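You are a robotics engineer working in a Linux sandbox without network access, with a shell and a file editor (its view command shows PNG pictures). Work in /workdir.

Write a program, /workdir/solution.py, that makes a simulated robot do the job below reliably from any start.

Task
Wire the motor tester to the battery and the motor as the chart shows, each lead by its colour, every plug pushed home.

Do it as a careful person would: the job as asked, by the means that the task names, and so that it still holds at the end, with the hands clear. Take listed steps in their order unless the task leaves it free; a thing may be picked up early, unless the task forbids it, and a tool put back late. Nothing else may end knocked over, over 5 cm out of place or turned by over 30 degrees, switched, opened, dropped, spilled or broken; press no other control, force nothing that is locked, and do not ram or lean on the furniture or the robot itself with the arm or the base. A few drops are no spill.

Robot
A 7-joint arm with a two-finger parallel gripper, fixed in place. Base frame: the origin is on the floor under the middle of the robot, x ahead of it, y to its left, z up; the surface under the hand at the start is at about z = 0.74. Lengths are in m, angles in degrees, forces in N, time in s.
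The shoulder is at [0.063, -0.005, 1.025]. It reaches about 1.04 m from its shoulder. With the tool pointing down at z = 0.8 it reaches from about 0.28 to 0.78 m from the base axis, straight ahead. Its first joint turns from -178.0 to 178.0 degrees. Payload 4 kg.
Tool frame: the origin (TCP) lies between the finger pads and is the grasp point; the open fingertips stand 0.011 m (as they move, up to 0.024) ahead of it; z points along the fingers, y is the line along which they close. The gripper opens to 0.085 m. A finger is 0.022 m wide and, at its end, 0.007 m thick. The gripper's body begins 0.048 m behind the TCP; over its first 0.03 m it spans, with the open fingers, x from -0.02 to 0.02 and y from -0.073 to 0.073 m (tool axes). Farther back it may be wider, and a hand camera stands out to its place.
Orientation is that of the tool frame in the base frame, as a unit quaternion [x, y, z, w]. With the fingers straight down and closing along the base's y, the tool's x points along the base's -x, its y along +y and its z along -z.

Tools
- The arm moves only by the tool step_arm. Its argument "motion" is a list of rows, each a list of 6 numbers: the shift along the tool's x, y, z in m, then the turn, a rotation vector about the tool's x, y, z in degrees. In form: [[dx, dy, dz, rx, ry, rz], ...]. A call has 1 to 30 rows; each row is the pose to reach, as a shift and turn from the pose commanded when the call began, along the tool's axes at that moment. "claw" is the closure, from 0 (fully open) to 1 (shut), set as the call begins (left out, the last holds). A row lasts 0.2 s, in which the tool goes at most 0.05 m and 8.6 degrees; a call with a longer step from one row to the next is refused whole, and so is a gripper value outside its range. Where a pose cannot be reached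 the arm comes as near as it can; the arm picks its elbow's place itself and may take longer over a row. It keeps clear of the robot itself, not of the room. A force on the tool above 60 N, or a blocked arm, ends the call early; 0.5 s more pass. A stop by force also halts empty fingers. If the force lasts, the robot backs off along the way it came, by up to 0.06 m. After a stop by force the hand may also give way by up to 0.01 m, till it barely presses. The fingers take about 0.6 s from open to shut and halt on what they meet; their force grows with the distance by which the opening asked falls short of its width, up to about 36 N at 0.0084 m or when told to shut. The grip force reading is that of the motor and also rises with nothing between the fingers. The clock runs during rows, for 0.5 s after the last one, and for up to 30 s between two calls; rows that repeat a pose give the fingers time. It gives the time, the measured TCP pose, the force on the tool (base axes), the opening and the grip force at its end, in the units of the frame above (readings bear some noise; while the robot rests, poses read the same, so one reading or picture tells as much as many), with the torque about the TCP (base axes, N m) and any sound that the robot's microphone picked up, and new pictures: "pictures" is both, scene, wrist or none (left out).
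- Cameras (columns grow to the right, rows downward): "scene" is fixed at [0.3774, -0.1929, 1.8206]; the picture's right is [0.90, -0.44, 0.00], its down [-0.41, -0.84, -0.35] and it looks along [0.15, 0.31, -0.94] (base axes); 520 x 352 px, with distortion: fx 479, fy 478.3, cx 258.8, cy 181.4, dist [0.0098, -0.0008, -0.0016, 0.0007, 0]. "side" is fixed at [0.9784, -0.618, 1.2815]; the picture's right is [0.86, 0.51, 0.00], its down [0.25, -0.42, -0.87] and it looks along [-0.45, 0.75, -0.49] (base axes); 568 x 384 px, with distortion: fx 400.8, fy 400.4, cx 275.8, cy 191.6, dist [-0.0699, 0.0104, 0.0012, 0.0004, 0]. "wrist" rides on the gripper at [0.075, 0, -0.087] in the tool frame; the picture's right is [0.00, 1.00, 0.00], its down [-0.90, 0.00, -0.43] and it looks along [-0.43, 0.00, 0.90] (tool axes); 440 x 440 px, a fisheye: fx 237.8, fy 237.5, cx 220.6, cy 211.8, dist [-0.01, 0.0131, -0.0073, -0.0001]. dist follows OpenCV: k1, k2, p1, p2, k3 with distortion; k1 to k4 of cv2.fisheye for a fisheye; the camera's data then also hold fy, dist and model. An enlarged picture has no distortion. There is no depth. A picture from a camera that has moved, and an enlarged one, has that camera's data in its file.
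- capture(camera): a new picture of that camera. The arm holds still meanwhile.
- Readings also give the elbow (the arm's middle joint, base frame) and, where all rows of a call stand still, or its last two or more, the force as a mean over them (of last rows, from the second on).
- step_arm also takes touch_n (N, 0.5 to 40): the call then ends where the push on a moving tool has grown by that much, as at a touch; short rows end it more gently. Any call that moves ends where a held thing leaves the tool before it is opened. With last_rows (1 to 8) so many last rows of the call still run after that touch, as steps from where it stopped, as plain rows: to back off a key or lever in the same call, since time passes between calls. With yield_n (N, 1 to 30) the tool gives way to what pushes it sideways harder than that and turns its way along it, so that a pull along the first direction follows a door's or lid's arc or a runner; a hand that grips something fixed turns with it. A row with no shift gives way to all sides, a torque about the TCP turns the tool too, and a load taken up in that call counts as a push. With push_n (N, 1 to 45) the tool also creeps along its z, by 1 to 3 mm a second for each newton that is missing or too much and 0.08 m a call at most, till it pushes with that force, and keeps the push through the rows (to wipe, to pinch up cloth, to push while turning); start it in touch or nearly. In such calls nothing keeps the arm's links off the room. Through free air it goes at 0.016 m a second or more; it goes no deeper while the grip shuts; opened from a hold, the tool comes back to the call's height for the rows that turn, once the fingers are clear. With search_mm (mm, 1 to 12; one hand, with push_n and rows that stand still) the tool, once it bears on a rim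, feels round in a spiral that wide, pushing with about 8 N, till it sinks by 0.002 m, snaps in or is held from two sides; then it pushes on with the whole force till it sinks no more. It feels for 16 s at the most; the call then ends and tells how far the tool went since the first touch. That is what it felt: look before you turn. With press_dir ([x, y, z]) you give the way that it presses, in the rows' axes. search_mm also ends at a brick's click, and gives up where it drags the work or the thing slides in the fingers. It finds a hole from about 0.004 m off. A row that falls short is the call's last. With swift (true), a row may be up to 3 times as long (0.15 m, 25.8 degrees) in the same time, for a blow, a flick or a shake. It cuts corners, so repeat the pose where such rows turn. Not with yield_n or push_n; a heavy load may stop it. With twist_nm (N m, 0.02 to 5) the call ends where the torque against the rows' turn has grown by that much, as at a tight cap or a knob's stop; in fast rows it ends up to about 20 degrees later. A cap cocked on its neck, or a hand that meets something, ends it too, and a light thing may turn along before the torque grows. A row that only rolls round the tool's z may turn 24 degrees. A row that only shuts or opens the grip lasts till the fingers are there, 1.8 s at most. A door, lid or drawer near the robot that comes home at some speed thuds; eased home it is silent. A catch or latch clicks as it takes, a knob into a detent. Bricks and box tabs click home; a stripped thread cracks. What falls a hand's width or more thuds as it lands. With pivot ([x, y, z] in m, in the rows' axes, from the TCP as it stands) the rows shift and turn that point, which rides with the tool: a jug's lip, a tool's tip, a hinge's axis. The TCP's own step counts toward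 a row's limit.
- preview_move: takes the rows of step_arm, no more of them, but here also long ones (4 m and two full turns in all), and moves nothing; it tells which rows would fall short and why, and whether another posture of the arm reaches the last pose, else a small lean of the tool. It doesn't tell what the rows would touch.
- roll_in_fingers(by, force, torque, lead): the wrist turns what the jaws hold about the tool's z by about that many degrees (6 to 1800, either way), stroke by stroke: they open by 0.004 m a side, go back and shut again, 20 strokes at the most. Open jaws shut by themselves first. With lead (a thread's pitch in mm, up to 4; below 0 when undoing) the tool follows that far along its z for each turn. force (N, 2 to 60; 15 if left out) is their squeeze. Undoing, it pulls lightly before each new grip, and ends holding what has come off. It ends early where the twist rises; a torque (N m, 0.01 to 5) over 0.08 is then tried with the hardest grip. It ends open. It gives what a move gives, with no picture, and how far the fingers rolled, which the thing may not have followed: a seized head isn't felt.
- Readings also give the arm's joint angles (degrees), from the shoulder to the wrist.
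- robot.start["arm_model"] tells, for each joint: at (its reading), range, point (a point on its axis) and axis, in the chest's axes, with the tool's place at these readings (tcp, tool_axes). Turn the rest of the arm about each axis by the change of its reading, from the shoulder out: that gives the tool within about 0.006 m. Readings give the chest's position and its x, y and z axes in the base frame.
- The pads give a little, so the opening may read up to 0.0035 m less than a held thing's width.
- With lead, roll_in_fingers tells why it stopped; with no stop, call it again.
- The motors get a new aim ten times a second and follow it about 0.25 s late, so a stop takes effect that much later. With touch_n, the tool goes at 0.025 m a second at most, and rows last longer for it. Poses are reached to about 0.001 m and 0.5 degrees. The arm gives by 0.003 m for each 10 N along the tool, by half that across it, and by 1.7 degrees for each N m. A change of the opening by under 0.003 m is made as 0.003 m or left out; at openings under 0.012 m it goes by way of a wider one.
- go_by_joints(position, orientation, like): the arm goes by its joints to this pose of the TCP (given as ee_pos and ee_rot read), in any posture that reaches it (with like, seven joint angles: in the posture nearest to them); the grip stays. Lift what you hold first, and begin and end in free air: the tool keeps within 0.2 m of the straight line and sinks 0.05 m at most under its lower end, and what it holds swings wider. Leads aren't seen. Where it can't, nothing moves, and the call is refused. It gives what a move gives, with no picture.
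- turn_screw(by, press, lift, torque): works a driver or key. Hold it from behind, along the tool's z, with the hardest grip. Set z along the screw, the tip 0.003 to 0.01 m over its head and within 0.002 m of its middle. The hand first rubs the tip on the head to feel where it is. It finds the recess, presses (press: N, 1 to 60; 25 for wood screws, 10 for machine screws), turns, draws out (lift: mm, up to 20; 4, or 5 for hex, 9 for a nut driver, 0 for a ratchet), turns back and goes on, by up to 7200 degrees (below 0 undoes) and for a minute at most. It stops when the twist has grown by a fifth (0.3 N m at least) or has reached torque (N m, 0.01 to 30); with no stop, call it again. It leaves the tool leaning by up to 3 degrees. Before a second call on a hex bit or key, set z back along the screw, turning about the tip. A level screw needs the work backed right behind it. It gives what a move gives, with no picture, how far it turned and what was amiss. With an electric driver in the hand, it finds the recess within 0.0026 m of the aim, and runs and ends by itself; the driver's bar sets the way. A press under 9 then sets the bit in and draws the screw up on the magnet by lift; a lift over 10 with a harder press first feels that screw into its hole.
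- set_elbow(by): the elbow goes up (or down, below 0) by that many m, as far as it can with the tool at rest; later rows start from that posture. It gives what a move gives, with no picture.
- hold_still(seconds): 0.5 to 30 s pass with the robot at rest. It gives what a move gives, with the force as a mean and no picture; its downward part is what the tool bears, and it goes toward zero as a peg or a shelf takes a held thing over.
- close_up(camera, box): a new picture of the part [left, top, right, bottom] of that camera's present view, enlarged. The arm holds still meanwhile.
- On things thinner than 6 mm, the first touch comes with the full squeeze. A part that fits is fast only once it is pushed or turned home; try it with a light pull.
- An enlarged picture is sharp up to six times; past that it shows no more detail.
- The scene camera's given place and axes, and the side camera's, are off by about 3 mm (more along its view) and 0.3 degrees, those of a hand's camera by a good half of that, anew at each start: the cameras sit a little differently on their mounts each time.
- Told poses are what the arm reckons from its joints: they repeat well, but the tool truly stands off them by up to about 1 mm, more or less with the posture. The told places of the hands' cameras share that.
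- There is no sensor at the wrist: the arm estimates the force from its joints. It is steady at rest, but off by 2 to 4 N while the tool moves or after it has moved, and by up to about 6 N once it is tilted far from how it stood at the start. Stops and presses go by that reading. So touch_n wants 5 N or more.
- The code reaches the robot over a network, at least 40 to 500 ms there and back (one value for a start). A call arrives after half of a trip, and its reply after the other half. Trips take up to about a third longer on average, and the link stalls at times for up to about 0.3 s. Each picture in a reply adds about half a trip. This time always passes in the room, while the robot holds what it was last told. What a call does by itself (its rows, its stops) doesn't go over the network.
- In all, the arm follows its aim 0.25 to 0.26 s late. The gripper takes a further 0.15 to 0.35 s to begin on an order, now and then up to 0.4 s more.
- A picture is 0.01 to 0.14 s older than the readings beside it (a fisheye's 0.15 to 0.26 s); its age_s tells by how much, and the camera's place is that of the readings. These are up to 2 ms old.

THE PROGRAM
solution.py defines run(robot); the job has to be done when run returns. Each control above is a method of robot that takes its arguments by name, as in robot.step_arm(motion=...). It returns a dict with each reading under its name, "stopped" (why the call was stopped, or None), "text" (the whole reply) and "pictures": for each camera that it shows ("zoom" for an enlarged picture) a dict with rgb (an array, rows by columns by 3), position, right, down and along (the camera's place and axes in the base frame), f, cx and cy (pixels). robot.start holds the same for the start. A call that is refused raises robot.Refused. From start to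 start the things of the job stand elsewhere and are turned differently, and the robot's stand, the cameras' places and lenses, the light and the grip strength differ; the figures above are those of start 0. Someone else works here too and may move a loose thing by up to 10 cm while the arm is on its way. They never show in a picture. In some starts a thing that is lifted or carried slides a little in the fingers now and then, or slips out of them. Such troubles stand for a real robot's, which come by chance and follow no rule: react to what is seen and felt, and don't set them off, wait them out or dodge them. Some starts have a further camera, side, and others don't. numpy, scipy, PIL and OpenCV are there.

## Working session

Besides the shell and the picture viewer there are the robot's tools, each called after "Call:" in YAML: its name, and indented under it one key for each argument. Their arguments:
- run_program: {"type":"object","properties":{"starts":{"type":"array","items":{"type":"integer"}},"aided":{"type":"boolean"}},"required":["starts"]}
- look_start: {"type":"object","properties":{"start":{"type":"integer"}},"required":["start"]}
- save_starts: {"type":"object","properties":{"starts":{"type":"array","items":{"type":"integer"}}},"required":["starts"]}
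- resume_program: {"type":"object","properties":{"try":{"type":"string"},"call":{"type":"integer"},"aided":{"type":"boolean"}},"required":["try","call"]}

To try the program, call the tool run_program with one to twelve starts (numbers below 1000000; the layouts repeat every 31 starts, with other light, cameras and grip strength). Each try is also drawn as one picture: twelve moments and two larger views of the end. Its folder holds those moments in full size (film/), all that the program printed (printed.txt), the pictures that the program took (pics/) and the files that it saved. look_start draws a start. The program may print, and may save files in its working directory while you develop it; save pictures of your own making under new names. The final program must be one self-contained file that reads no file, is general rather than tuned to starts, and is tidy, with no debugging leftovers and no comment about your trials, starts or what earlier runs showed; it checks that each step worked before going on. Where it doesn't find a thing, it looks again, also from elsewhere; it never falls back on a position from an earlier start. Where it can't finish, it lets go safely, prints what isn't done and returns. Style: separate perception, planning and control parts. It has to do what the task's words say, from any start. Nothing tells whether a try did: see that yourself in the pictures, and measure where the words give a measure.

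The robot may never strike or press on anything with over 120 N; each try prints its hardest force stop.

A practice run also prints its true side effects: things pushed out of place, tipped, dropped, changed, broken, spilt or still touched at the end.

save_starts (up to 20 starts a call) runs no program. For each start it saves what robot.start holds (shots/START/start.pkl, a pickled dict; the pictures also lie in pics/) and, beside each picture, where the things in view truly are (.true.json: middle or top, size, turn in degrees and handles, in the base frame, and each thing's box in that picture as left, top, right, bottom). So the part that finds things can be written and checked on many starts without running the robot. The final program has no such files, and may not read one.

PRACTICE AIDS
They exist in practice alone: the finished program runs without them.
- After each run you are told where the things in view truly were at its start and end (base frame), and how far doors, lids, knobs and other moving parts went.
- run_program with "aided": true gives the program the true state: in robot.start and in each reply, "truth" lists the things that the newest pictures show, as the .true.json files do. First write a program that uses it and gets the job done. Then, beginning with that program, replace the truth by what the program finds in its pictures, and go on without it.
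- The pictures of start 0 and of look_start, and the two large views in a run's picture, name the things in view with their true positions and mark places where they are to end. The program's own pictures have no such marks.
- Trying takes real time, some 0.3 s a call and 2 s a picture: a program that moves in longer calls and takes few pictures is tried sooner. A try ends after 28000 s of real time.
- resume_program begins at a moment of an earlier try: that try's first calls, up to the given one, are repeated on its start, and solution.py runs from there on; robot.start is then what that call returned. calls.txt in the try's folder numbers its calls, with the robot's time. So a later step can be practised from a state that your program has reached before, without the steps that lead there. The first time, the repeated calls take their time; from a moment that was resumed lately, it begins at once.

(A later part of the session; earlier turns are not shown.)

```bash
cd /workdir && cat src/24_chart.py src/30_plan.py src/31_transfer.py
```

```text
# ---- The chart -------------------------------------------------------------------------

def read_chart(views, plane):
    """The colours of the lines that leave the chart's sockets from left to right, and their middle's x; or None.

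    The sockets stand in the order of those on the bench: battery, tester, motor.
    """
    sights, readings = [Sight(view) for view in views], []
    across = np.arange(-0.36, 0.36, MM)
    for slope, height in itertools.product(np.arange(-0.16, 0.17, 0.04), np.arange(0.06, 0.3, 3 * MM)):
        points = plane.apply(np.column_stack([across, 0 * across, height + slope * across]))
        ink = np.max([[sight.shows(colour, points) for colour in COLOURS] for sight in sights], axis=0)
        edges = np.flatnonzero(np.diff(ink.sum(axis=0) > 0.5, prepend=False, append=False)).reshape(-1, 2)
        edges = [(a, b) for a, b in edges if 2 <= b - a <= 18]
        lines = [COLOURS[ink[:, a:b].sum(axis=1).argmax()] for a, b in edges]
        for k in range(len(lines) - 9):
            row = tuple(lines[k:k + 10])
            if sorted(row[2:7]) == sorted(row[:2] + row[7:]) == sorted(COLOURS):
                readings.append((row, across[(edges[k][0] + edges[k + 9][1]) // 2]))
    for row, count in Counter(row for row, _ in readings).items():
        if count >= 8 and count > 0.8 * len(readings):
            return row, np.median([middle for _, middle in readings])
    return None


# ======================================================================================
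# Planning
# ======================================================================================

TRAVEL_HEIGHT = TABLE + 0.29
HOVER = 0.075
WRIST_BACK = 0.285
WRIST_REACH = 0.68
POLE = np.array([-0.08, 0.0])


class Route(NamedTuple):
    """The way to a goal: by the joints to a pose high over the table, and from there straight down."""
    high: Pose
    posture: np.ndarray
    goal: Pose
    cost: float


class Reach:
    """Finds postures and routes for the arm."""

    def __init__(self, kinematics):
        self.kinematics = kinematics
        self.shoulder = kinematics.points[1] * [1, 0, 1]

    def high_pose(self, pose):
        """The pose over this one from which the arm can swing without meeting anything."""
        p = np.array([*pose.p[:2], max(pose.p[2], TRAVEL_HEIGHT)])
        for _ in range(round((p[2] - pose.p[2]) / 0.01)):
            wrist = p - WRIST_BACK * pose.R[:, 2] - self.shoulder
            if np.linalg.norm(wrist) > WRIST_REACH:
                p -= 0.01 * unit(wrist * [1, 1, 0])
        return Pose(p, pose.R)

    def ease(self, q):
        """How far the postures are from the joints' limits, the stand's pole and the table (about degrees)."""
        elbow = self.kinematics.forward(q)[2][:, 3]
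        return np.min([self.kinematics.margin(q).min(axis=1),
                       300 * (np.linalg.norm(elbow[:, :2] - POLE, axis=1) - 0.13),
                       300 * (elbow[:, 0] - POLE[0] - 0.04),
                       100 * (elbow[:, 2] - TABLE - 0.2)], axis=0)

    def follow(self, q, poses):
        """The postures at the end of a path, and their least ease on the way."""
        least = self.ease(q)
        for pose in poses:
            q, reached = self.kinematics.solve(q, *pose, rounds=2)
            least = np.where(reached, np.minimum(least, self.ease(q)), -math.inf)
        return q, least

    def routes(self, now, goal, onward=()):
        """Routes to the goal in postures that can go on along the onward poses."""
        q, high = self.kinematics.postures(*goal), self.high_pose(goal)
        if not len(q):
            return []
        top, ease = self.follow(q, straight(goal, high, step=0.05))
        ease = np.minimum(ease, self.follow(q, onward)[1])
        costs = np.maximum(0, 20 - ease) + 0.03 * np.abs(top - now).max(axis=1) + 0.03 * np.abs(q[:, 2])
        return [Route(high, top[k], goal, costs[k]) for k in np.flatnonzero(ease > 4)]


def plan_view(reach, now, mount, eye, target, heading):
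    """Routes that bring the camera to about the eye, with its side of the hand to about the heading."""
    routes = []
    for inward in (0.0, 0.06, -0.06, 0.12, 0.18):
        place = eye - inward * unit(eye * [1, 1, 0])
        ray = target - place
        for turn in (0, 15, -15, 30, -30):
            slant = math.degrees(math.atan2(ray @ level(heading + turn), -ray[2]))
            axes = hand_axes(heading + turn, np.clip(0, slant - 5, slant + 20))
            routes += [route._replace(cost=route.cost + 0.1 * abs(turn) + 100 * abs(inward))
                       for route in reach.routes(now, Pose(place - axes @ mount.p, axes))]
        if len(routes) > 5 and min(route.cost for route in routes) < 15:
            break
    return routes


# ---- The bench -------------------------------------------------------------------------

class Socket(NamedTuple):
    device: str
    seat: Piece

    @property
    def upright(self):
        return self.seat.pitch < -45


class Bench:
    """The devices, the chart behind them, the colour that belongs in each socket, and the sockets that are done."""

    def __init__(self, poses):
        self.frame = poses["tester"]
        self.facing = heading_of(self.frame.R[:, 1])
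        self.devices = [block(pose, *b[:4], 0, b[4]) for name, pose in poses.items() for b in DEVICES[name]["blocks"]]
        self.chart = self.frame.then(Pose(np.array([0, 0.09, 0]), Rotation.from_euler("x", -36, degrees=True).as_matrix()))
        self.sockets = [Socket(name, Piece(poses[name].apply(place), poses[name].R @ DEVICES[name]["inward"]))
                        for name in ("battery", "tester", "motor") for place in socket_places(name)]
        self.wiring = ()
        self.seated = set()

    def without(self, index):
        """The bench as it is with this socket empty."""
        bench = copy.copy(self)
        bench.seated = self.seated - {index}
        return bench

    def fixtures(self):
        seats = [self.sockets[k].seat for k in self.seated]
        return self.devices + [block(frame_of(state_of(seat)), -48, 0, -6.5, 6.5, -6.5, 6.5) for seat in seats]

    def obstacles(self):
        return self.fixtures() + [block(self.chart, -245, 245, -12, 200, 0, 340)]

    def sockets_of(self, colour):
        return [socket for socket, wanted in zip(self.sockets, self.wiring) if wanted == colour]

    def partner(self, index):
        """The socket for the other end of the same lead."""
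        return next(k for k, wanted in enumerate(self.wiring) if wanted == self.wiring[index] and k != index)

    def side(self, colour):
        """1 for a lead that runs from the tester to the right, -1 for one that runs to the left."""
        return np.sign(sum(self.frame.local(socket.seat.front)[0] for socket in self.sockets_of(colour)))

    def root(self, colour):
        """Where a lead's cable leaves its seated plug, or None."""
        return next((self.sockets[k].seat.at(SLEEVE_END) for k in self.seated if self.wiring[k] == colour), None)

    def open_colours(self):
        return [colour for colour in COLOURS if sum(self.wiring[k] == colour for k in self.seated) < 2]

    def under(self, sockets, places):
        """How deep the places lie within the part of the table that leads in these sockets come to cover."""
        span = [self.frame.local(socket.seat.front)[0] for socket in sockets if not socket.upright]
        x, y, _ = np.moveaxis(self.frame.local(places), -1, 0)
        return np.min([x - min(span) + 0.045, max(span) + 0.045 - x, y + 0.125], axis=0)


# ---- Taking and carrying ---------------------------------------------------------------

SETBACK = 4 * MM
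CARRY_HEIGHT = TABLE + 0.085
PLUG_POINTS = MM * np.vstack([grid((0, -14, -28, -36), (-6, 6), (-6, 6)), [[8, 0, 0], [16, 0, 0]]])


def state_of(piece):
    """The place of a piece's front, its heading, its pitch and its roll."""
    return np.array([*piece.front, heading_of(piece.axis), piece.pitch, 0])


def frame_of(state):
    """A piece's frame: the origin at its front, x along it, z down."""
    return Pose(state[:3], hand_axes(*state[3:]))


def by_way_of(*states):
    """The states after the first, in steps that the arm makes in a row."""
    way = []
    for a, b in itertools.pairwise(states):
        n = max(1, math.ceil(np.linalg.norm(b[:3] - a[:3]) / 0.02), math.ceil(np.linalg.norm(b[3:] - a[3:]) / 6))
        way += list(np.linspace(a, b, n + 1)[1:])
    return way


def placed(state, place, height):
    return np.array([*place[:2], height, *state[3:]])


class Grip(NamedTuple):
    """How a piece is taken: the hand's tilt, its opening, and how far the pads reach below the piece's axis."""
    tilt: float
    opening: float
    sink: float

    def tool(self):
        """The tool's pose in the piece's frame."""
        sin, cos = math.sin(math.radians(self.tilt)), math.cos(math.radians(self.tilt))
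        p = [-SETBACK - PAD_HALF_WIDTH * cos - PAD_END * sin, 0, self.sink - PAD_HALF_WIDTH * sin - PAD_END * cos]
        return Pose(np.array(p), Rotation.from_euler("y", self.tilt, degrees=True).as_matrix())


class Transfer(NamedTuple):
    """A way to take a piece of a lead from where it lies to a goal; the states are those of the piece."""
    grip: Grip
    lying: np.ndarray
    carry: list
    goal: np.ndarray
    cost: float

    def tool(self, state):
        return frame_of(state).then(self.grip.tool())

    def lookouts(self):
        """Two poses over the piece, from which the camera sees it from its left and from its right."""
        outward = abs(wrap(self.lying[3] - heading_of(self.lying))) < 60
        axes = hand_axes(self.lying[3], self.grip.tilt if outward else min(self.grip.tilt, 25))
        middle = frame_of(self.lying).apply([-BODY_LENGTH / 2, 0, 0])
        return [Pose(middle - axes @ [0.024, side, 0.127], axes) for side in (-0.04, 0.04)]

    def path(self, start):
        """All the poses of the tool from the start on."""
        grasp = self.tool(self.lying)
        above = grasp.shifted(HOVER * UP)
        return straight(start, above) + straight(above, grasp) + [self.tool(state) for state in (*self.carry, self.goal)]

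    def way_back(self):
        return [self.tool(state) for state in (*self.carry[::-1], placed(self.lying, self.lying, self.lying[2] + 3 * MM))]

    def is_clear(self, obstacles):
        held = np.concatenate([frame_of(state).apply(PLUG_POINTS) for state in self.carry[2:]])
        return (clearance(held, obstacles) > 4 * MM
                and hand_clearance(map(self.tool, self.carry), 12 * MM, obstacles) > 2 * MM
                and hand_clearance([*self.lookouts(), self.tool(self.goal)], self.grip.opening, obstacles) > 1.5 * MM)


class Errand(NamedTuple):
    """A piece of a lead, and a function that gives the transfers for it from a sighting of it and the sights."""
    piece: Piece
    plan: Callable
    cost: float = 0.0


def hand_clearance(poses, opening, obstacles):
    return clearance(np.concatenate([pose.apply(hand_points(opening)) for pose in poses]), obstacles)


def clutter(sights, colour, piece, grip):
    """How much of the table under the fingers, and of the piece itself, other things cover (0 to 1)."""
    frame, half = frame_of(state_of(piece)), grip.opening / 2 / MM
    sides = grid(np.arange(-11, 12, 2), (-1, 1), (max(5, piece.radius / MM + 2), *(half + np.array([0, 2.5, 5, 7.5, 11]))))
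    tips = np.column_stack([MM * sides[:, 0], MM * sides[:, 1] * sides[:, 2], np.full(len(sides), PAD_END)])
    tips = frame.then(grip.tool()).apply(tips) * [1, 1, 0] + (piece.middle[2] - piece.radius / 3) * UP
    body = frame.apply(MM * grid(np.arange(-36, 0, 2), (-1.5, 1.5), (-piece.radius / MM / 2,)))
    others = [name for name in COLOURS if name != colour]
    covered = [sight.shows("any", tips).mean() + sum(sight.shows(name, body).mean() for name in others)
               for sight in sights if sight.view.inside(sight.view.project(piece.middle))]
    return np.mean(covered or 0)


def grips_for(piece, colour, sights, obstacles, tilts):
    """The grips that the obstacles leave room for, each with its cost."""
    frame, found = frame_of(state_of(piece)), []
    for tilt, tilt_cost in tilts:
        options = []
        for opening, opening_cost in ((20 * MM, 0), (16 * MM, 3)) if piece.is_plug else ((14 * MM, 0),):
            grip = Grip(tilt, opening, 4.7 * MM)
            lowest = frame.then(grip.tool()).apply(hand_points(opening))[:, 2].min()
            grip = grip._replace(sink=grip.sink - excess(TABLE + 0.15 * piece.radius, lowest))
            grasp = frame.then(grip.tool())
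            room = hand_clearance([grasp.shifted(height * UP) for height in (0, 0.02, 0.045, HOVER)], opening, obstacles)
            if room > 2 * MM:
                cost = tilt_cost + opening_cost + excess(6, room / MM) + 200 * clutter(sights, colour, piece, grip)
                options.append((cost, grip))
        found += sorted(options)[:1]
    return found


def plan_takes(reach, now, errands, sights, limit):
    """Routes to the first lookouts of the better transfers for the errands, each with its errand and transfer."""
    options, least = [], math.inf
    for errand in errands:
        for transfer in errand.plan(errand.piece, sights) if errand.cost < least else ():
            cost = errand.cost + transfer.cost
            if transfer.cost < limit and cost < least:
                first, second = transfer.lookouts()
                for route in reach.routes(now, first, straight(first, second) + transfer.path(second)):
                    options.append((route._replace(cost=route.cost + cost), errand, transfer))
                    least = min(least, route.cost + cost)
    return options


def best_transfer(reach, joints, pose, transfers, limit):
    """The best of the transfers that the arm can make from where it is at a cost within the limit, or None."""
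    best, least = None, limit
    for transfer in transfers:
        cost = transfer.cost + 0.1 * abs(wrap(transfer.lying[3] - heading_of(pose.R[:, 0])))
        if cost < least:
            ease = reach.follow(joints[None], transfer.path(pose))[1][0]
            if ease > 2 and cost + excess(20, ease) < least:
                best, least = transfer, cost + excess(20, ease)
    return best


# ---- Plugging --------------------------------------------------------------------------

def plan_plugging(bench, colour, socket, far_end, plug, sights):
    """Transfers, the best first, that take a plug to a socket without a twist in its lead, whose far end is given."""
    obstacles = bench.obstacles()
    if socket.upright:
        tilts = ((45, 0), (35, 4), (55, 4))
        ends = [(bench.facing + turn, -90, 0, abs(turn - 135) / 15) for turn in range(60, 271, 30)]
    else:
        tilts = ((10, 0), (25, 3), (40, 8))
        ends = [(heading_of(socket.seat.axis), 0, roll, abs(roll) / 3) for roll in (0, -15, 15)]
    lying, chord = state_of(plug), heading_of(plug.front - far_end)
    lying[3] = chord + wrap(lying[3] - chord)
    chord += wrap(heading_of(socket.seat.front - far_end) - chord)
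    slackened = plug.front + 0.02 * unit(far_end - plug.front) * (bench.root(colour) is not None)
    before, transfers = socket.seat.at(-PIN_LENGTH - 9 * MM), []
    for grip_cost, grip in grips_for(plug, colour, sights, obstacles, tilts):
        for heading, pitch, roll, end_cost in ends:
            seat = np.array([*socket.seat.front, chord + wrap(heading - chord), pitch, roll])
            for height in (CARRY_HEIGHT, CARRY_HEIGHT + 0.04):
                carry = by_way_of(lying, placed(lying, slackened, height), placed(seat, before, height),
                                  placed(seat, before, before[2]))
                transfer = Transfer(grip, lying, carry, seat, grip_cost + end_cost)
                if transfer.is_clear(obstacles):
                    transfers.append(transfer)
                    break
    return sorted(transfers, key=lambda transfer: transfer.cost)


def plan_regrips(reach, now, bench, index, out):
    """Routes to over a plug that stands out of its socket, each with a transfer whose way back leads to the table."""
    socket, colour = bench.sockets[index], bench.wiring[index]
    far_end = bench.sockets[bench.partner(index)].seat.at(SLEEVE_END)
    x = bench.frame.local(0.75 * socket.seat.front + 0.25 * far_end)[0]
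    place = bench.frame.apply([x, -0.18, PLUG_RADIUS])
    options = []
    for transfer in plan_plugging(bench, colour, socket, far_end, Piece(place, unit((place - far_end) * [1, 1, 0])), []):
        grasp = transfer.tool(transfer.goal).shifted(-out * socket.seat.axis)
        above = grasp.shifted(HOVER * UP)
        options += [(route._replace(cost=route.cost + transfer.cost), grasp, transfer)
                    for route in reach.routes(now, above, straight(above, grasp) + transfer.way_back())]
    return options


def plan_order(bench, leads):
    """The order of the sockets, such that no lead is in the way of a later plug.

    Leads between front sockets come first, the nearest to the devices before the others. The arches up to the
    battery come last, the inner one before the outer one.
    """
    def depth(colour):
        return -bench.frame.local(leads[colour].ends)[:, 1].mean() if colour in leads else math.inf

    upright = [k for k, socket in enumerate(bench.sockets) if socket.upright]
    arched = [bench.wiring[k] for k in upright]
    colours = sorted((colour for colour in COLOURS if colour not in arched), key=depth) + arched
    return [k for colour in colours for k, wanted in enumerate(bench.wiring)
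            if wanted == colour and k not in upright] + upright[::-1]


def end_for(bench, index, lead):
    """The loose end of a lead that lies best for a socket."""
    first, second = (socket.seat.front for socket in bench.sockets_of(bench.wiring[index]))
    outward = bench.sockets[index].seat.front - (first + second) / 2
    return max(lead.loose, key=lambda end: lead.ends[end] @ outward)


def ends_to_clear(bench, index, leads):
    """The loose ends, each with its colour, that seating this socket's lead would cover, tangle or hem in."""
    colour = bench.wiring[index]
    lead, ends = leads[colour], []
    if bench.root(colour) is not None:
        return ends
    for name, other in leads.items():
        if name != colour:
            ends += [(name, end) for end in other.loose if bench.under(bench.sockets_of(colour), other.ends[end]) > 0]
            crossing = lead.touches(other.middles())
            if crossing.any() and bench.side(name) != bench.side(colour):
                ends.append((name, min(other.loose, key=lambda end: other.arcs[crossing, end].min())))
    last = 1 - end_for(bench, index, lead)
    if not (lead.shows(last) and grips_for(lead.plugs[last], colour, [], bench.obstacles(), [(10, 0)])):
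        ends.append((colour, last))
    return ends


# ---- Dragging --------------------------------------------------------------------------

DRAG_HEIGHT = TABLE + 0.06


def parking_cost(bench, sights, colour, places):
    """How bad the places are for a plug to lie at: among other leads, by the devices, astray, or hard to reach."""
    crowd = 0
    for sight in sights:
        others = cv2.blur(sum(sight.maps[name] for name in COLOURS if name != colour), (101, 101))
        pixels = sight.view.project(places)
        crowd = np.maximum(crowd, sample(others, pixels) * sight.view.inside(pixels))
    room = np.min([b.distance(places) for b in bench.fixtures()], axis=0)
    x, y, _ = np.moveaxis(bench.frame.local(places), -1, 0)
    radius = np.linalg.norm(places[..., :2], axis=-1)
    return (200 * crowd + 600 * excess(0.07, room) + 300 * excess(bench.under(bench.sockets, places), -0.03)
            + 200 * excess(y, -0.03) + 1000 * excess(-0.25, y) + 150 * excess(0, bench.side(colour) * (x + 0.03))
            + 300 * (excess(radius, 0.72) + excess(0.38, radius)))


def crossing_cost(bench, leads, colour, starts, ends):
    """How bad it is for a lead to run along these lines: over a device, over other leads, or by their plugs."""
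    line = starts + np.multiply.outer(np.linspace(0, 1, 13), ends - starts)
    cost = 20 * (np.min([b.distance(line).min(axis=0) for b in bench.devices], axis=0) < 5 * MM)
    for name, other in leads.items():
        if name != colour:
            cost += (40 if bench.side(name) != bench.side(colour) else 6) * other.touches(line).any(axis=0)
            for plug in other.plugs.values():
                cost += 12 * (np.linalg.norm(line - plug.middle, axis=-1).min(axis=0) < 0.03)
    return cost


def trailing(end, arc, handle, goals, root):
    """Where a loose end comes to lie if the lead is taken, at the arc's length from it, to the goals."""
    gaps = np.linalg.norm(end - goals, axis=1, keepdims=True) + 1e-6
    towed = goals + (end - goals) * np.minimum(1, max(arc, np.linalg.norm(end - handle)) / gaps)
    ahead = end - handle if root is None else arc * unit((goals - root) * [1, 1, 0])
    stiff = ramp(arc, 0.12, 0.04)
    return stiff * (goals + ahead) + (1 - stiff) * towed


def plan_shift(bench, colour, shift, piece, sights):
    """Transfers, the best first, that lift a piece of a lead and lay it down shifted, in line with a seated end."""
    obstacles, root, turn, transfers = bench.obstacles(), bench.root(colour), 0, []
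    if root is not None:
        askew = wrap(heading_of(piece.axis) - heading_of(piece.middle - root))
        turn = wrap(heading_of(piece.middle + shift - root) - heading_of(piece.middle - root))
        turn -= askew if piece.is_plug else wrap(2 * askew) / 2
    for way in (piece, piece.turned_round()):
        lying, height = state_of(way), max(DRAG_HEIGHT, way.front[2] + 0.03)
        front = way.middle + shift + BODY_LENGTH / 2 * level(lying[3] + turn)
        goal = np.array([*front[:2], TABLE + way.radius + 4 * MM, lying[3] + turn, 0, 0])
        carry = by_way_of(lying, placed(lying, lying, height), placed(goal, goal, height), goal)
        transfers += [Transfer(grip, lying, carry, goal, cost)
                      for cost, grip in grips_for(way, colour, sights, obstacles, ((0, 0), (20, 6), (40, 12)))]
    return sorted((transfer for transfer in transfers if transfer.is_clear(obstacles)), key=lambda transfer: transfer.cost)


def plan_drags(bench, leads, colour, end, sights, tried):
    """Errands, the best first, that bring an end of a lead into the open; places that were tried count as worse."""
    lead, root, steps = leads[colour], bench.root(colour), np.arange(-0.24, 0.25, 0.02)
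    shifts, handles = grid(steps, steps, (0,)), lead.middles()
    goals = handles[:, None] + shifts
    if not len(handles):
        return []
    costs = 0.5 * parking_cost(bench, sights, colour, goals) + 40 * np.linalg.norm(shifts, axis=1)
    costs += (30 * lead.arcs[:, end] + 15 * tries_at(tried, handles))[:, None]
    costs[bench.frame.local(goals)[..., 1] < -0.28] = math.inf
    for k, place in enumerate(lead.ends):
        arcs, after = lead.arcs[:, k, None], place
        if k in lead.loose:
            after = np.array([trailing(place, *case, root) for case in zip(arcs[:, 0], handles, goals)])
            costs += parking_cost(bench, sights, colour, after)
            costs += 600 * excess(0.05, np.linalg.norm(after - place, axis=2)) * (k == end)
            if root is not None and any(socket.upright for socket in bench.sockets_of(colour)):
                wrist = np.linalg.norm((after - WRIST_BACK * math.sqrt(0.5) * unit(after - root))[..., :2], axis=-1)
                costs += 300 * (excess(0.43, wrist) + excess(wrist, WRIST_REACH))
        else:
            slack = np.maximum(arcs - 0.02, np.linalg.norm(handles - place, axis=1, keepdims=True))
            costs[np.linalg.norm(goals - place, axis=2) > slack] = math.inf
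        costs += 100 * excess(0.6 * arcs, np.linalg.norm(goals - after, axis=2))
        costs += crossing_cost(bench, leads, colour, goals, after)
    costs += 0.5 * crossing_cost(bench, leads, colour, goals, handles[:, None])
    errands = [Errand(piece, functools.partial(plan_shift, bench, colour, shifts[row.argmin()]), row.min())
               for piece, row in zip(lead.pieces, costs) if row.min() < math.inf]
    return sorted(errands, key=lambda errand: errand.cost)


def tries_at(tried, places):
    return (np.linalg.norm(places[..., None, :] - np.reshape(tried, (-1, 3)), axis=-1) < 0.02).sum(axis=-1)
```

```bash
cd /workdir && cat src/40_control.py src/50_job.py
```

```text
# ======================================================================================
# Control
# ======================================================================================

class Arm:
    """Moves the robot, takes its pictures, and keeps its latest readings."""

    def __init__(self, robot):
        self.robot = robot
        self.kinematics = Kinematics(robot.start)
        self.calibration = Calibration(np.zeros(7), Pose(np.zeros(3), np.eye(3)))
        self.note(robot.start)
        self.wrist = View(robot.start["pictures"]["wrist"])
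        self.mount = Pose(self.pose.local(self.wrist.pose.p), self.pose.R.T @ self.wrist.pose.R)

    def note(self, reply):
        self.joints = np.array(reply["joint angles"])
        told = Pose(np.array(reply["ee_pos"]), Rotation.from_quat(reply["ee_rot"]).as_matrix())
        self.pose = self.kinematics.drift(self.joints, self.calibration.joints).then(told)
        self.width = reply["width"]
        self.stopped = reply["stopped"]
        self.heard = " ".join(line for line in reply["text"].splitlines() if line.startswith("heard"))
        self.steady = False

    def rows(self, poses):
        return [[*self.pose.local(pose.p).tolist(), *turn_between(self.pose.R, pose.R).tolist()] for pose in poses]

    def follow(self, poses, **options):
        """Goes along the poses, and tells whether nothing stopped the arm."""
        for first in range(0, len(poses), 20):
            self.note(self.robot.step_arm(motion=self.rows(poses[first:first + 20]), **options))
            if self.stopped:
                return False
        return True

    def move(self, pose, step=0.03, **options):
        return self.follow(straight(self.pose, pose, step) + [pose], **options)

    def grip(self, opening):
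        self.note(self.robot.step_arm(motion=[[0.0] * 6], claw=1 - opening / FULL_OPENING))

    def swing(self, route):
        """Goes by the joints to the high pose of a route, and tells whether the robot found a way."""
        try:
            self.note(self.robot.go_by_joints(position=route.high.p.tolist(), like=route.posture.tolist(),
                                              orientation=Rotation.from_matrix(route.high.R).as_quat().tolist()))
        except self.robot.Refused:
            return False
        return not self.stopped

    def close_up(self, point, radius):
        """An enlarged picture from the hand's camera of what lies within the radius round a point."""
        if not self.steady:
            self.note(self.robot.hold_still(seconds=0.5))
            self.steady = True
        local = self.mount.local(self.pose.local(point))
        size = self.wrist.rgb.shape[0]
        half = round(np.clip(self.wrist.focal[0] * math.atan2(radius, np.linalg.norm(local)), size / 12, size / 2))
        u, v = np.clip(self.wrist.pixels(local).round(), half, size - half).astype(int).tolist()
        reply = self.robot.close_up(camera="wrist", box=[u - half, v - half, u + half, v + half])
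        view = View(reply["pictures"]["zoom"], self.joints)
        view.pose = self.calibration.corrected(self.kinematics, view)
        return view

    def push(self, plug, force, **options):
        """Pushes a plug, which is given in the tool frame, along its pin."""
        self.note(self.robot.step_arm(motion=[[0.0] * 6] * 10, push_n=force, **options,
                                      press_dir=plug.R[:, 0].tolist(), pivot=plug.apply([PIN_LENGTH, 0, 0]).tolist()))


# ======================================================================================
# The job
# ======================================================================================

HOME = 3.5 * MM  # the most that a plug which has snapped in may seem to stand out
GENTLE, FIRM, HARD = 12, 24, 30  # forces (N): the limit in carrying, the push for a plug, and for a stiff one


class Job:
    def __init__(self, robot):
        self.arm = Arm(robot)
        self.reach = Reach(self.arm.kinematics)
        self.bench = None
        self.tried = []  # the places reached for since the last plug was seated
        self.failures = 0  # the steps that have failed since then
        self.snags = 0  # the carries among them in which the lead held the plug back

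    # ---- Getting about -----------------------------------------------------------------

    def rise(self):
        if self.arm.pose.p[2] < TRAVEL_HEIGHT - 0.01:
            self.arm.move(self.reach.high_pose(self.arm.pose), step=0.04)

    def travel(self, routes):
        """Takes the best of the routes for which the robot finds a way, and gives it."""
        for route in sorted(routes, key=lambda route: route.cost)[:30]:
            self.rise()
            if self.arm.swing(route):
                if np.linalg.norm(route.goal.p - route.high.p) > 2 * MM and not self.arm.move(route.goal, step=0.04):
                    raise Trouble(f"the arm was stopped: {self.arm.stopped}")
                return route
        raise Trouble("the arm finds no way there")

    def choose(self, options):
        """Takes the best of the routes that head the options, and gives the rest of its option."""
        taken = self.travel([option[0] for option in options])
        return next(option[1:] for option in options if option[0] is taken)

    def look(self, eye, target, heading=None):
        """Brings the camera to about the eye, and tells whether that worked."""
        heading = heading_of(eye - target) if heading is None else heading
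        try:
            self.travel(plan_view(self.reach, self.arm.joints, self.arm.mount, eye, target, heading))
        except Trouble:
            return False
        return True

    # ---- Looking -----------------------------------------------------------------------

    def search_devices(self):
        """Looks round until the sockets of all three devices are seen, and gives their rough poses."""
        rings, looks = [], 0
        for radius, azimuth in itertools.product((0.37, 0.45, 0.3), (25, -10, 60, -45, 95)):
            row = level(azimuth) * (radius + 0.25) + (TABLE + 0.03) * UP
            if self.look(level(azimuth) * radius + (TABLE + 0.35) * UP, row):
                for side in (-0.24, -0.08, 0.08, 0.24):
                    rings += find_rings(self.arm.close_up(row + side * level(azimuth + 90), 0.13))
                looks += 1
                poses = match_devices(rings, lenient=looks > 2)
                if poses:
                    return poses
        raise Trouble("the tester, the battery and the motor are not all to be found")

    def measure_bench(self):
        """Looks at each device from several sides, which also calibrates the camera and the joints."""
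        rough, rings = self.search_devices(), []
        centres = {name: pose.apply(socket_places(name).mean(axis=0)) for name, pose in rough.items()}
        names = ("motor", "tester", "battery")
        for side, ahead, height in ((0.07, 0.17, 0.25), (0.02, 0.16, 0.19), (0.12, 0.2, 0.22)):
            for name, sign in itertools.product(names, (1, -1)):
                if self.look(rough[name].apply([sign * side, -ahead, height]), centres[name]):
                    rings += find_rings(self.arm.close_up(centres[name], 0.105))
            for heading in heading_of(rough["battery"].R[:, 1]) + np.array([60, -60]):
                if self.look(centres["battery"] + side * level(heading) + 0.2 * UP, centres["battery"], heading):
                    rings += find_rings(self.arm.close_up(centres["battery"], 0.08))
            poses, calibration, sure = refine_devices(rough, rings, self.arm.kinematics)
            names = [name for name in rough if sure[name] < 2]
            if not names:
                break
        for name in names:
            if name != "battery" or not sure[name]:
                raise Trouble(f"the sockets of the {name} can't be made out")
        self.arm.calibration, self.bench = calibration, Bench(poses)

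    def read_wiring(self):
        bench = self.bench
        for eye in ((-0.05, -0.15, 0.34), (0.1, -0.05, 0.36), (-0.1, -0.18, 0.34), (-0.1, 0, 0.32), (0.05, 0, 0.32)):
            if self.look(bench.frame.apply(eye), bench.chart.apply([0, 0, 0.17])):
                tiles = [self.arm.close_up(bench.chart.apply([x, 0, 0.17]), 0.13) for x in (-0.19, 0, 0.19)]
                reading = read_chart(tiles, bench.chart)
                if reading:
                    bench.wiring, middle = reading
                    bench.chart = bench.chart.shifted(middle * bench.chart.R[:, 0])
                    return
        raise Trouble("the chart can't be read")

    def overlook(self, x):
        """A sight from above on the table before the devices, round x along their row, or None."""
        area = self.bench.frame.shifted(self.bench.frame.R @ [x, -0.11, 0])
        if not self.look(area.apply([0, -0.01, 0.4]), area.apply([0, -0.01, 0]), self.bench.facing):
            return None
        tiles = [self.arm.close_up(area.apply(corner), 0.14) for corner in grid((-0.125, 0.125), (0.08, -0.1), (0,))]
        return from_above(tiles, area, (0.32, 0.22))

    def survey(self, needed):
        """The leads that are not done, and the sights that were taken until the loose plugs of those needed showed."""
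        bench, leads, sights = self.bench, {}, []
        plugs, cable = ({colour: [] for colour in bench.open_colours()} for _ in range(2))
        for x in np.array([0.19, -0.19, 0.37, 0]) * bench.side(needed[0]) - 0.02:
            sight = self.overlook(x)
            if sight is None:
                continue
            sights.append(sight)
            for colour in plugs:
                plugs[colour] += find_plugs(sight, colour, bench.fixtures())
                cable[colour] += find_cable(sight, colour, bench.fixtures())
                if plugs[colour] or cable[colour]:
                    leads[colour] = trace_lead(plugs[colour], cable[colour], bench.root(colour))
            if all(colour in leads and all(map(leads[colour].shows, leads[colour].loose)) for colour in needed):
                break
        return leads, sights

    def inspect(self, colour, piece, transfer):
        """The piece as it lies now, from two close views, and those sights."""
        sights = []
        for pose in transfer.lookouts():
            if sights and not self.arm.move(pose):
                raise Trouble(f"the arm was stopped: {self.arm.stopped}")
            sights.append(Sight(self.arm.close_up(piece.middle, 0.055)))
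        seen = find_plugs(sights[0], colour, self.bench.devices)[:1] if piece.is_plug else []
        piece = max((fit_piece(sights, colour, guess) for guess in [piece, *seen]), key=lambda fit: fit.match)
        if piece.match < 0.45:
            raise Trouble("the lead is not where it seemed to be")
        return piece, sights

    def examine(self, indices):
        """How far those plugs stand out that are not home in these sockets of one device; None for an empty one."""
        bench = self.bench
        target = np.mean([bench.sockets[k].seat.at(-0.025) for k in indices], axis=0)
        upright = bench.sockets[indices[0]].upright
        back, height, heading = (0.2, 0.17, None) if upright else (0.04, 0.21, bench.facing)
        readings = {k: [] for k in indices}
        for aside in (0, 0.06, -0.06):
            if readings and self.look(target + bench.frame.R @ [aside, -back, height], target, heading):
                sight = Sight(self.arm.close_up(target, 0.1))
                for k in readings:
                    readings[k].append(stand_out(sight, bench.wiring[k], bench.sockets[k].seat))
                readings = {k: outs for k, outs in readings.items() if outs[0] is None or outs[0] > HOME}
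        seen = {k: [out for out in outs if out is not None] for k, outs in readings.items() if outs}
        return {k: np.median(outs) if outs else None for k, outs in seen.items() if not outs or np.median(outs) > HOME}

    # ---- Handling ----------------------------------------------------------------------

    def grasp(self, pose, opening, radius):
        """Sets the open fingers down from above, feeling for the last stretch, and shuts them on a piece."""
        self.arm.follow(straight(self.arm.pose, pose.shifted(HOVER * UP)), claw=1 - opening / FULL_OPENING)
        if not self.arm.stopped and self.arm.move(pose.shifted(0.02 * UP), step=0.02):
            self.arm.move(pose, step=0.004, touch_n=GENTLE)
        if np.linalg.norm(self.arm.pose.p - pose.p) > 2.5 * MM:
            raise Trouble("something is in the fingers' way")
        self.arm.grip(0)
        if not -3 * MM < self.arm.width - 2 * radius < 1.8 * MM:
            raise Trouble(f"the fingers shut to {self.arm.width / MM:.1f} mm instead of {2 * radius / MM:.1f} mm")

    def let_go(self):
        """Opens the fingers a little and draws them back."""
        self.arm.grip(20 * MM)
        self.arm.move(self.arm.pose.shifted(-0.04 * self.arm.pose.R[:, 2]), step=0.015)

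    def take(self, colour, errands, sights):
        """Takes hold for the best of the errands and gives its transfer, or gives None if there is no way to.

        The more steps have failed, the more awkward a grip it puts up with.
        """
        limit = 40 + 20 * self.failures
        errands = [errand for errand in errands if tries_at(self.tried, errand.piece.middle) < 2 + self.failures // 4]
        options = plan_takes(self.reach, self.arm.joints, errands, sights, limit)
        if not options:
            return None
        errand, transfer = self.choose(options)
        self.tried.append(errand.piece.middle)
        piece, sights = self.inspect(colour, errand.piece, transfer)
        transfer = best_transfer(self.reach, self.arm.joints, self.arm.pose, errand.plan(piece, sights), limit + 30)
        if transfer is not None:
            self.grasp(transfer.tool(transfer.lying), transfer.grip.opening, piece.radius)
        return transfer

    def put_back(self, transfer):
        """Takes what the fingers still hold back along its way, down to the table."""
        if self.arm.width > 1 * MM:
            way = transfer.way_back()
            nearest = np.argmin([np.linalg.norm(pose.p - self.arm.pose.p) for pose in way])
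            if self.arm.move(way[nearest], step=0.008):
                self.arm.follow(way[nearest:], touch_n=GENTLE)

    def insert(self, transfer):
        """Carries the plug that was just taken to its socket and pushes it home."""
        held = self.arm.pose.inverse().then(frame_of(transfer.lying))
        held = Pose(held.p * [1, 0, 1], transfer.grip.tool().R.T)
        if not self.arm.follow([frame_of(state).then(held.inverse()) for state in transfer.carry], touch_n=GENTLE):
            if self.arm.width < 1 * MM:
                raise Trouble("the plug slipped out of the fingers")
            self.snags += 1
            raise Trouble("the lead is caught on something")
        seat = frame_of(transfer.goal)
        before = seat.shifted(-(PIN_LENGTH + 3 * MM) * seat.R[:, 0]).then(held.inverse())

        def short():
            return -seat.local(self.arm.pose.then(held).p)[0]

        for search in (4, 7):
            for _ in range(2):
                self.arm.move(before, step=0.005)
            self.arm.push(held, FIRM, search_mm=search)
            sank = "sank" in (self.arm.stopped or "")
            if sank and "snap" not in self.arm.heard and 1 * MM < short() < 12 * MM:
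                self.arm.push(held, HARD)
            if "snap" in self.arm.heard and short() < 8 * MM:
                return
            if short() < (1 * MM if sank else 13 * MM):
                break
        raise Trouble("the plug does not go in")

    def drag(self, colour, end, leads, sights):
        """Lays an end of a lead in the open, and tells whether there was a way to take hold for that."""
        transfer = self.take(colour, plan_drags(self.bench, leads, colour, end, sights, self.tried), sights)
        if transfer is not None:
            if not self.arm.follow([transfer.tool(state) for state in transfer.carry], touch_n=GENTLE):
                self.put_back(transfer)
            self.let_go()
        return transfer is not None

    def regrip(self, index, out):
        """Takes hold of a plug that is in its socket, and gives a transfer whose way back leads to the table."""
        pose, transfer = self.choose(plan_regrips(self.reach, self.arm.joints, self.bench.without(index), index, out))
        self.grasp(pose, transfer.grip.opening, PLUG_RADIUS)
        return transfer

    def unplug(self, index, transfer):
        self.bench.seated.discard(index)
        self.put_back(transfer)
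        self.let_go()

    # ---- Wiring ------------------------------------------------------------------------

    def attempt(self, index, tidy):
        """Seats a plug in a socket, or else clears the way for that; if tidy, also for the plugs after it."""
        bench, colour = self.bench, self.bench.wiring[index]
        others = bench.open_colours() if tidy and bench.root(colour) is None else []
        leads, sights = self.survey([colour, *others])
        if colour not in leads:
            raise Trouble("the lead is not to be found")
        if tidy and any(self.drag(*end, leads, sights) for end in ends_to_clear(bench, index, leads)):
            return
        lead, transfer = leads[colour], None
        end = end_for(bench, index, lead)
        if lead.shows(end):
            plan = functools.partial(plan_plugging, bench, colour, bench.sockets[index], lead.ends[1 - end])
            transfer = self.take(colour, [Errand(lead.plugs[end], plan)], sights)
        if transfer is None:
            if not self.drag(colour, end, leads, sights):
                raise Trouble("there is no way to take hold of the lead")
            return
        try:
            self.insert(transfer)
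        except Trouble:
            self.put_back(transfer)
            raise
        bench.seated.add(index)
        self.tried, self.failures, self.snags = [], 0, 0
        self.let_go()

    def mend(self, index, out):
        """Pushes a plug home that stands out of its socket; if it doesn't snap in, lays it on the table."""
        transfer = self.regrip(index, out)
        self.arm.push(transfer.grip.tool().inverse(), HARD)
        if "snap" in self.arm.heard:
            self.let_go()
        else:
            self.unplug(index, transfer)

    def untangle(self, index):
        """Unplugs the other end of a socket's lead, and draws the whole lead out from where it is caught."""
        bench, colour, partner = self.bench, self.bench.wiring[index], self.bench.partner(index)
        self.snags = 0
        if partner in bench.seated:
            self.unplug(partner, self.regrip(partner, 0))
        leads, sights = self.survey([colour])
        if colour in leads:
            end = end_for(bench, index, leads[colour])
            self.drag(colour, 1 - end, leads | {colour: leads[colour].near(end)}, sights)

    def guarded(self, step, index, *arguments):
        """Makes a step for a socket; if that fails, says so and lets go."""
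        try:
            step(index, *arguments)
        except Trouble as trouble:
            print(f"The {self.bench.wiring[index]} lead to the {self.bench.sockets[index].device}: {trouble}.")
            self.failures += 1
            self.let_go()

    def wire(self):
        """Seats all the plugs and checks them, and gives the sockets that are not done."""
        bench, faults = self.bench, {}
        order = plan_order(bench, self.survey(bench.open_colours())[0])
        for _ in range(4):
            for index, out in faults.items():
                if out is None:
                    bench.seated.discard(index)
                else:
                    bench.seated.add(index)
                    self.guarded(self.mend, index, out)
            attempts = Counter()
            while todo := [k for k in order if k not in bench.seated and attempts[k] < 12]:
                attempts[todo[0]] += 1
                self.guarded(self.attempt, todo[0], attempts[todo[0]] <= 8)
                if self.snags >= 3:
                    self.guarded(self.untangle, todo[0])
            faults = {}
            for name in DEVICES:
                faults |= self.examine([k for k, socket in enumerate(bench.sockets) if socket.device == name])
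            if not faults:
                break
        return faults

    def run(self):
        try:
            self.measure_bench()
            self.read_wiring()
            self.arm.grip(20 * MM)
            for index in self.wire():
                print(f"Not done: the {self.bench.wiring[index]} lead is not home in the {self.bench.sockets[index].device}.")
        except (Trouble, self.arm.robot.Refused) as trouble:
            print(f"Not done: the wiring, as {trouble}.")
            self.let_go()
        self.rise()


def run(robot):
    Job(robot).run()
```

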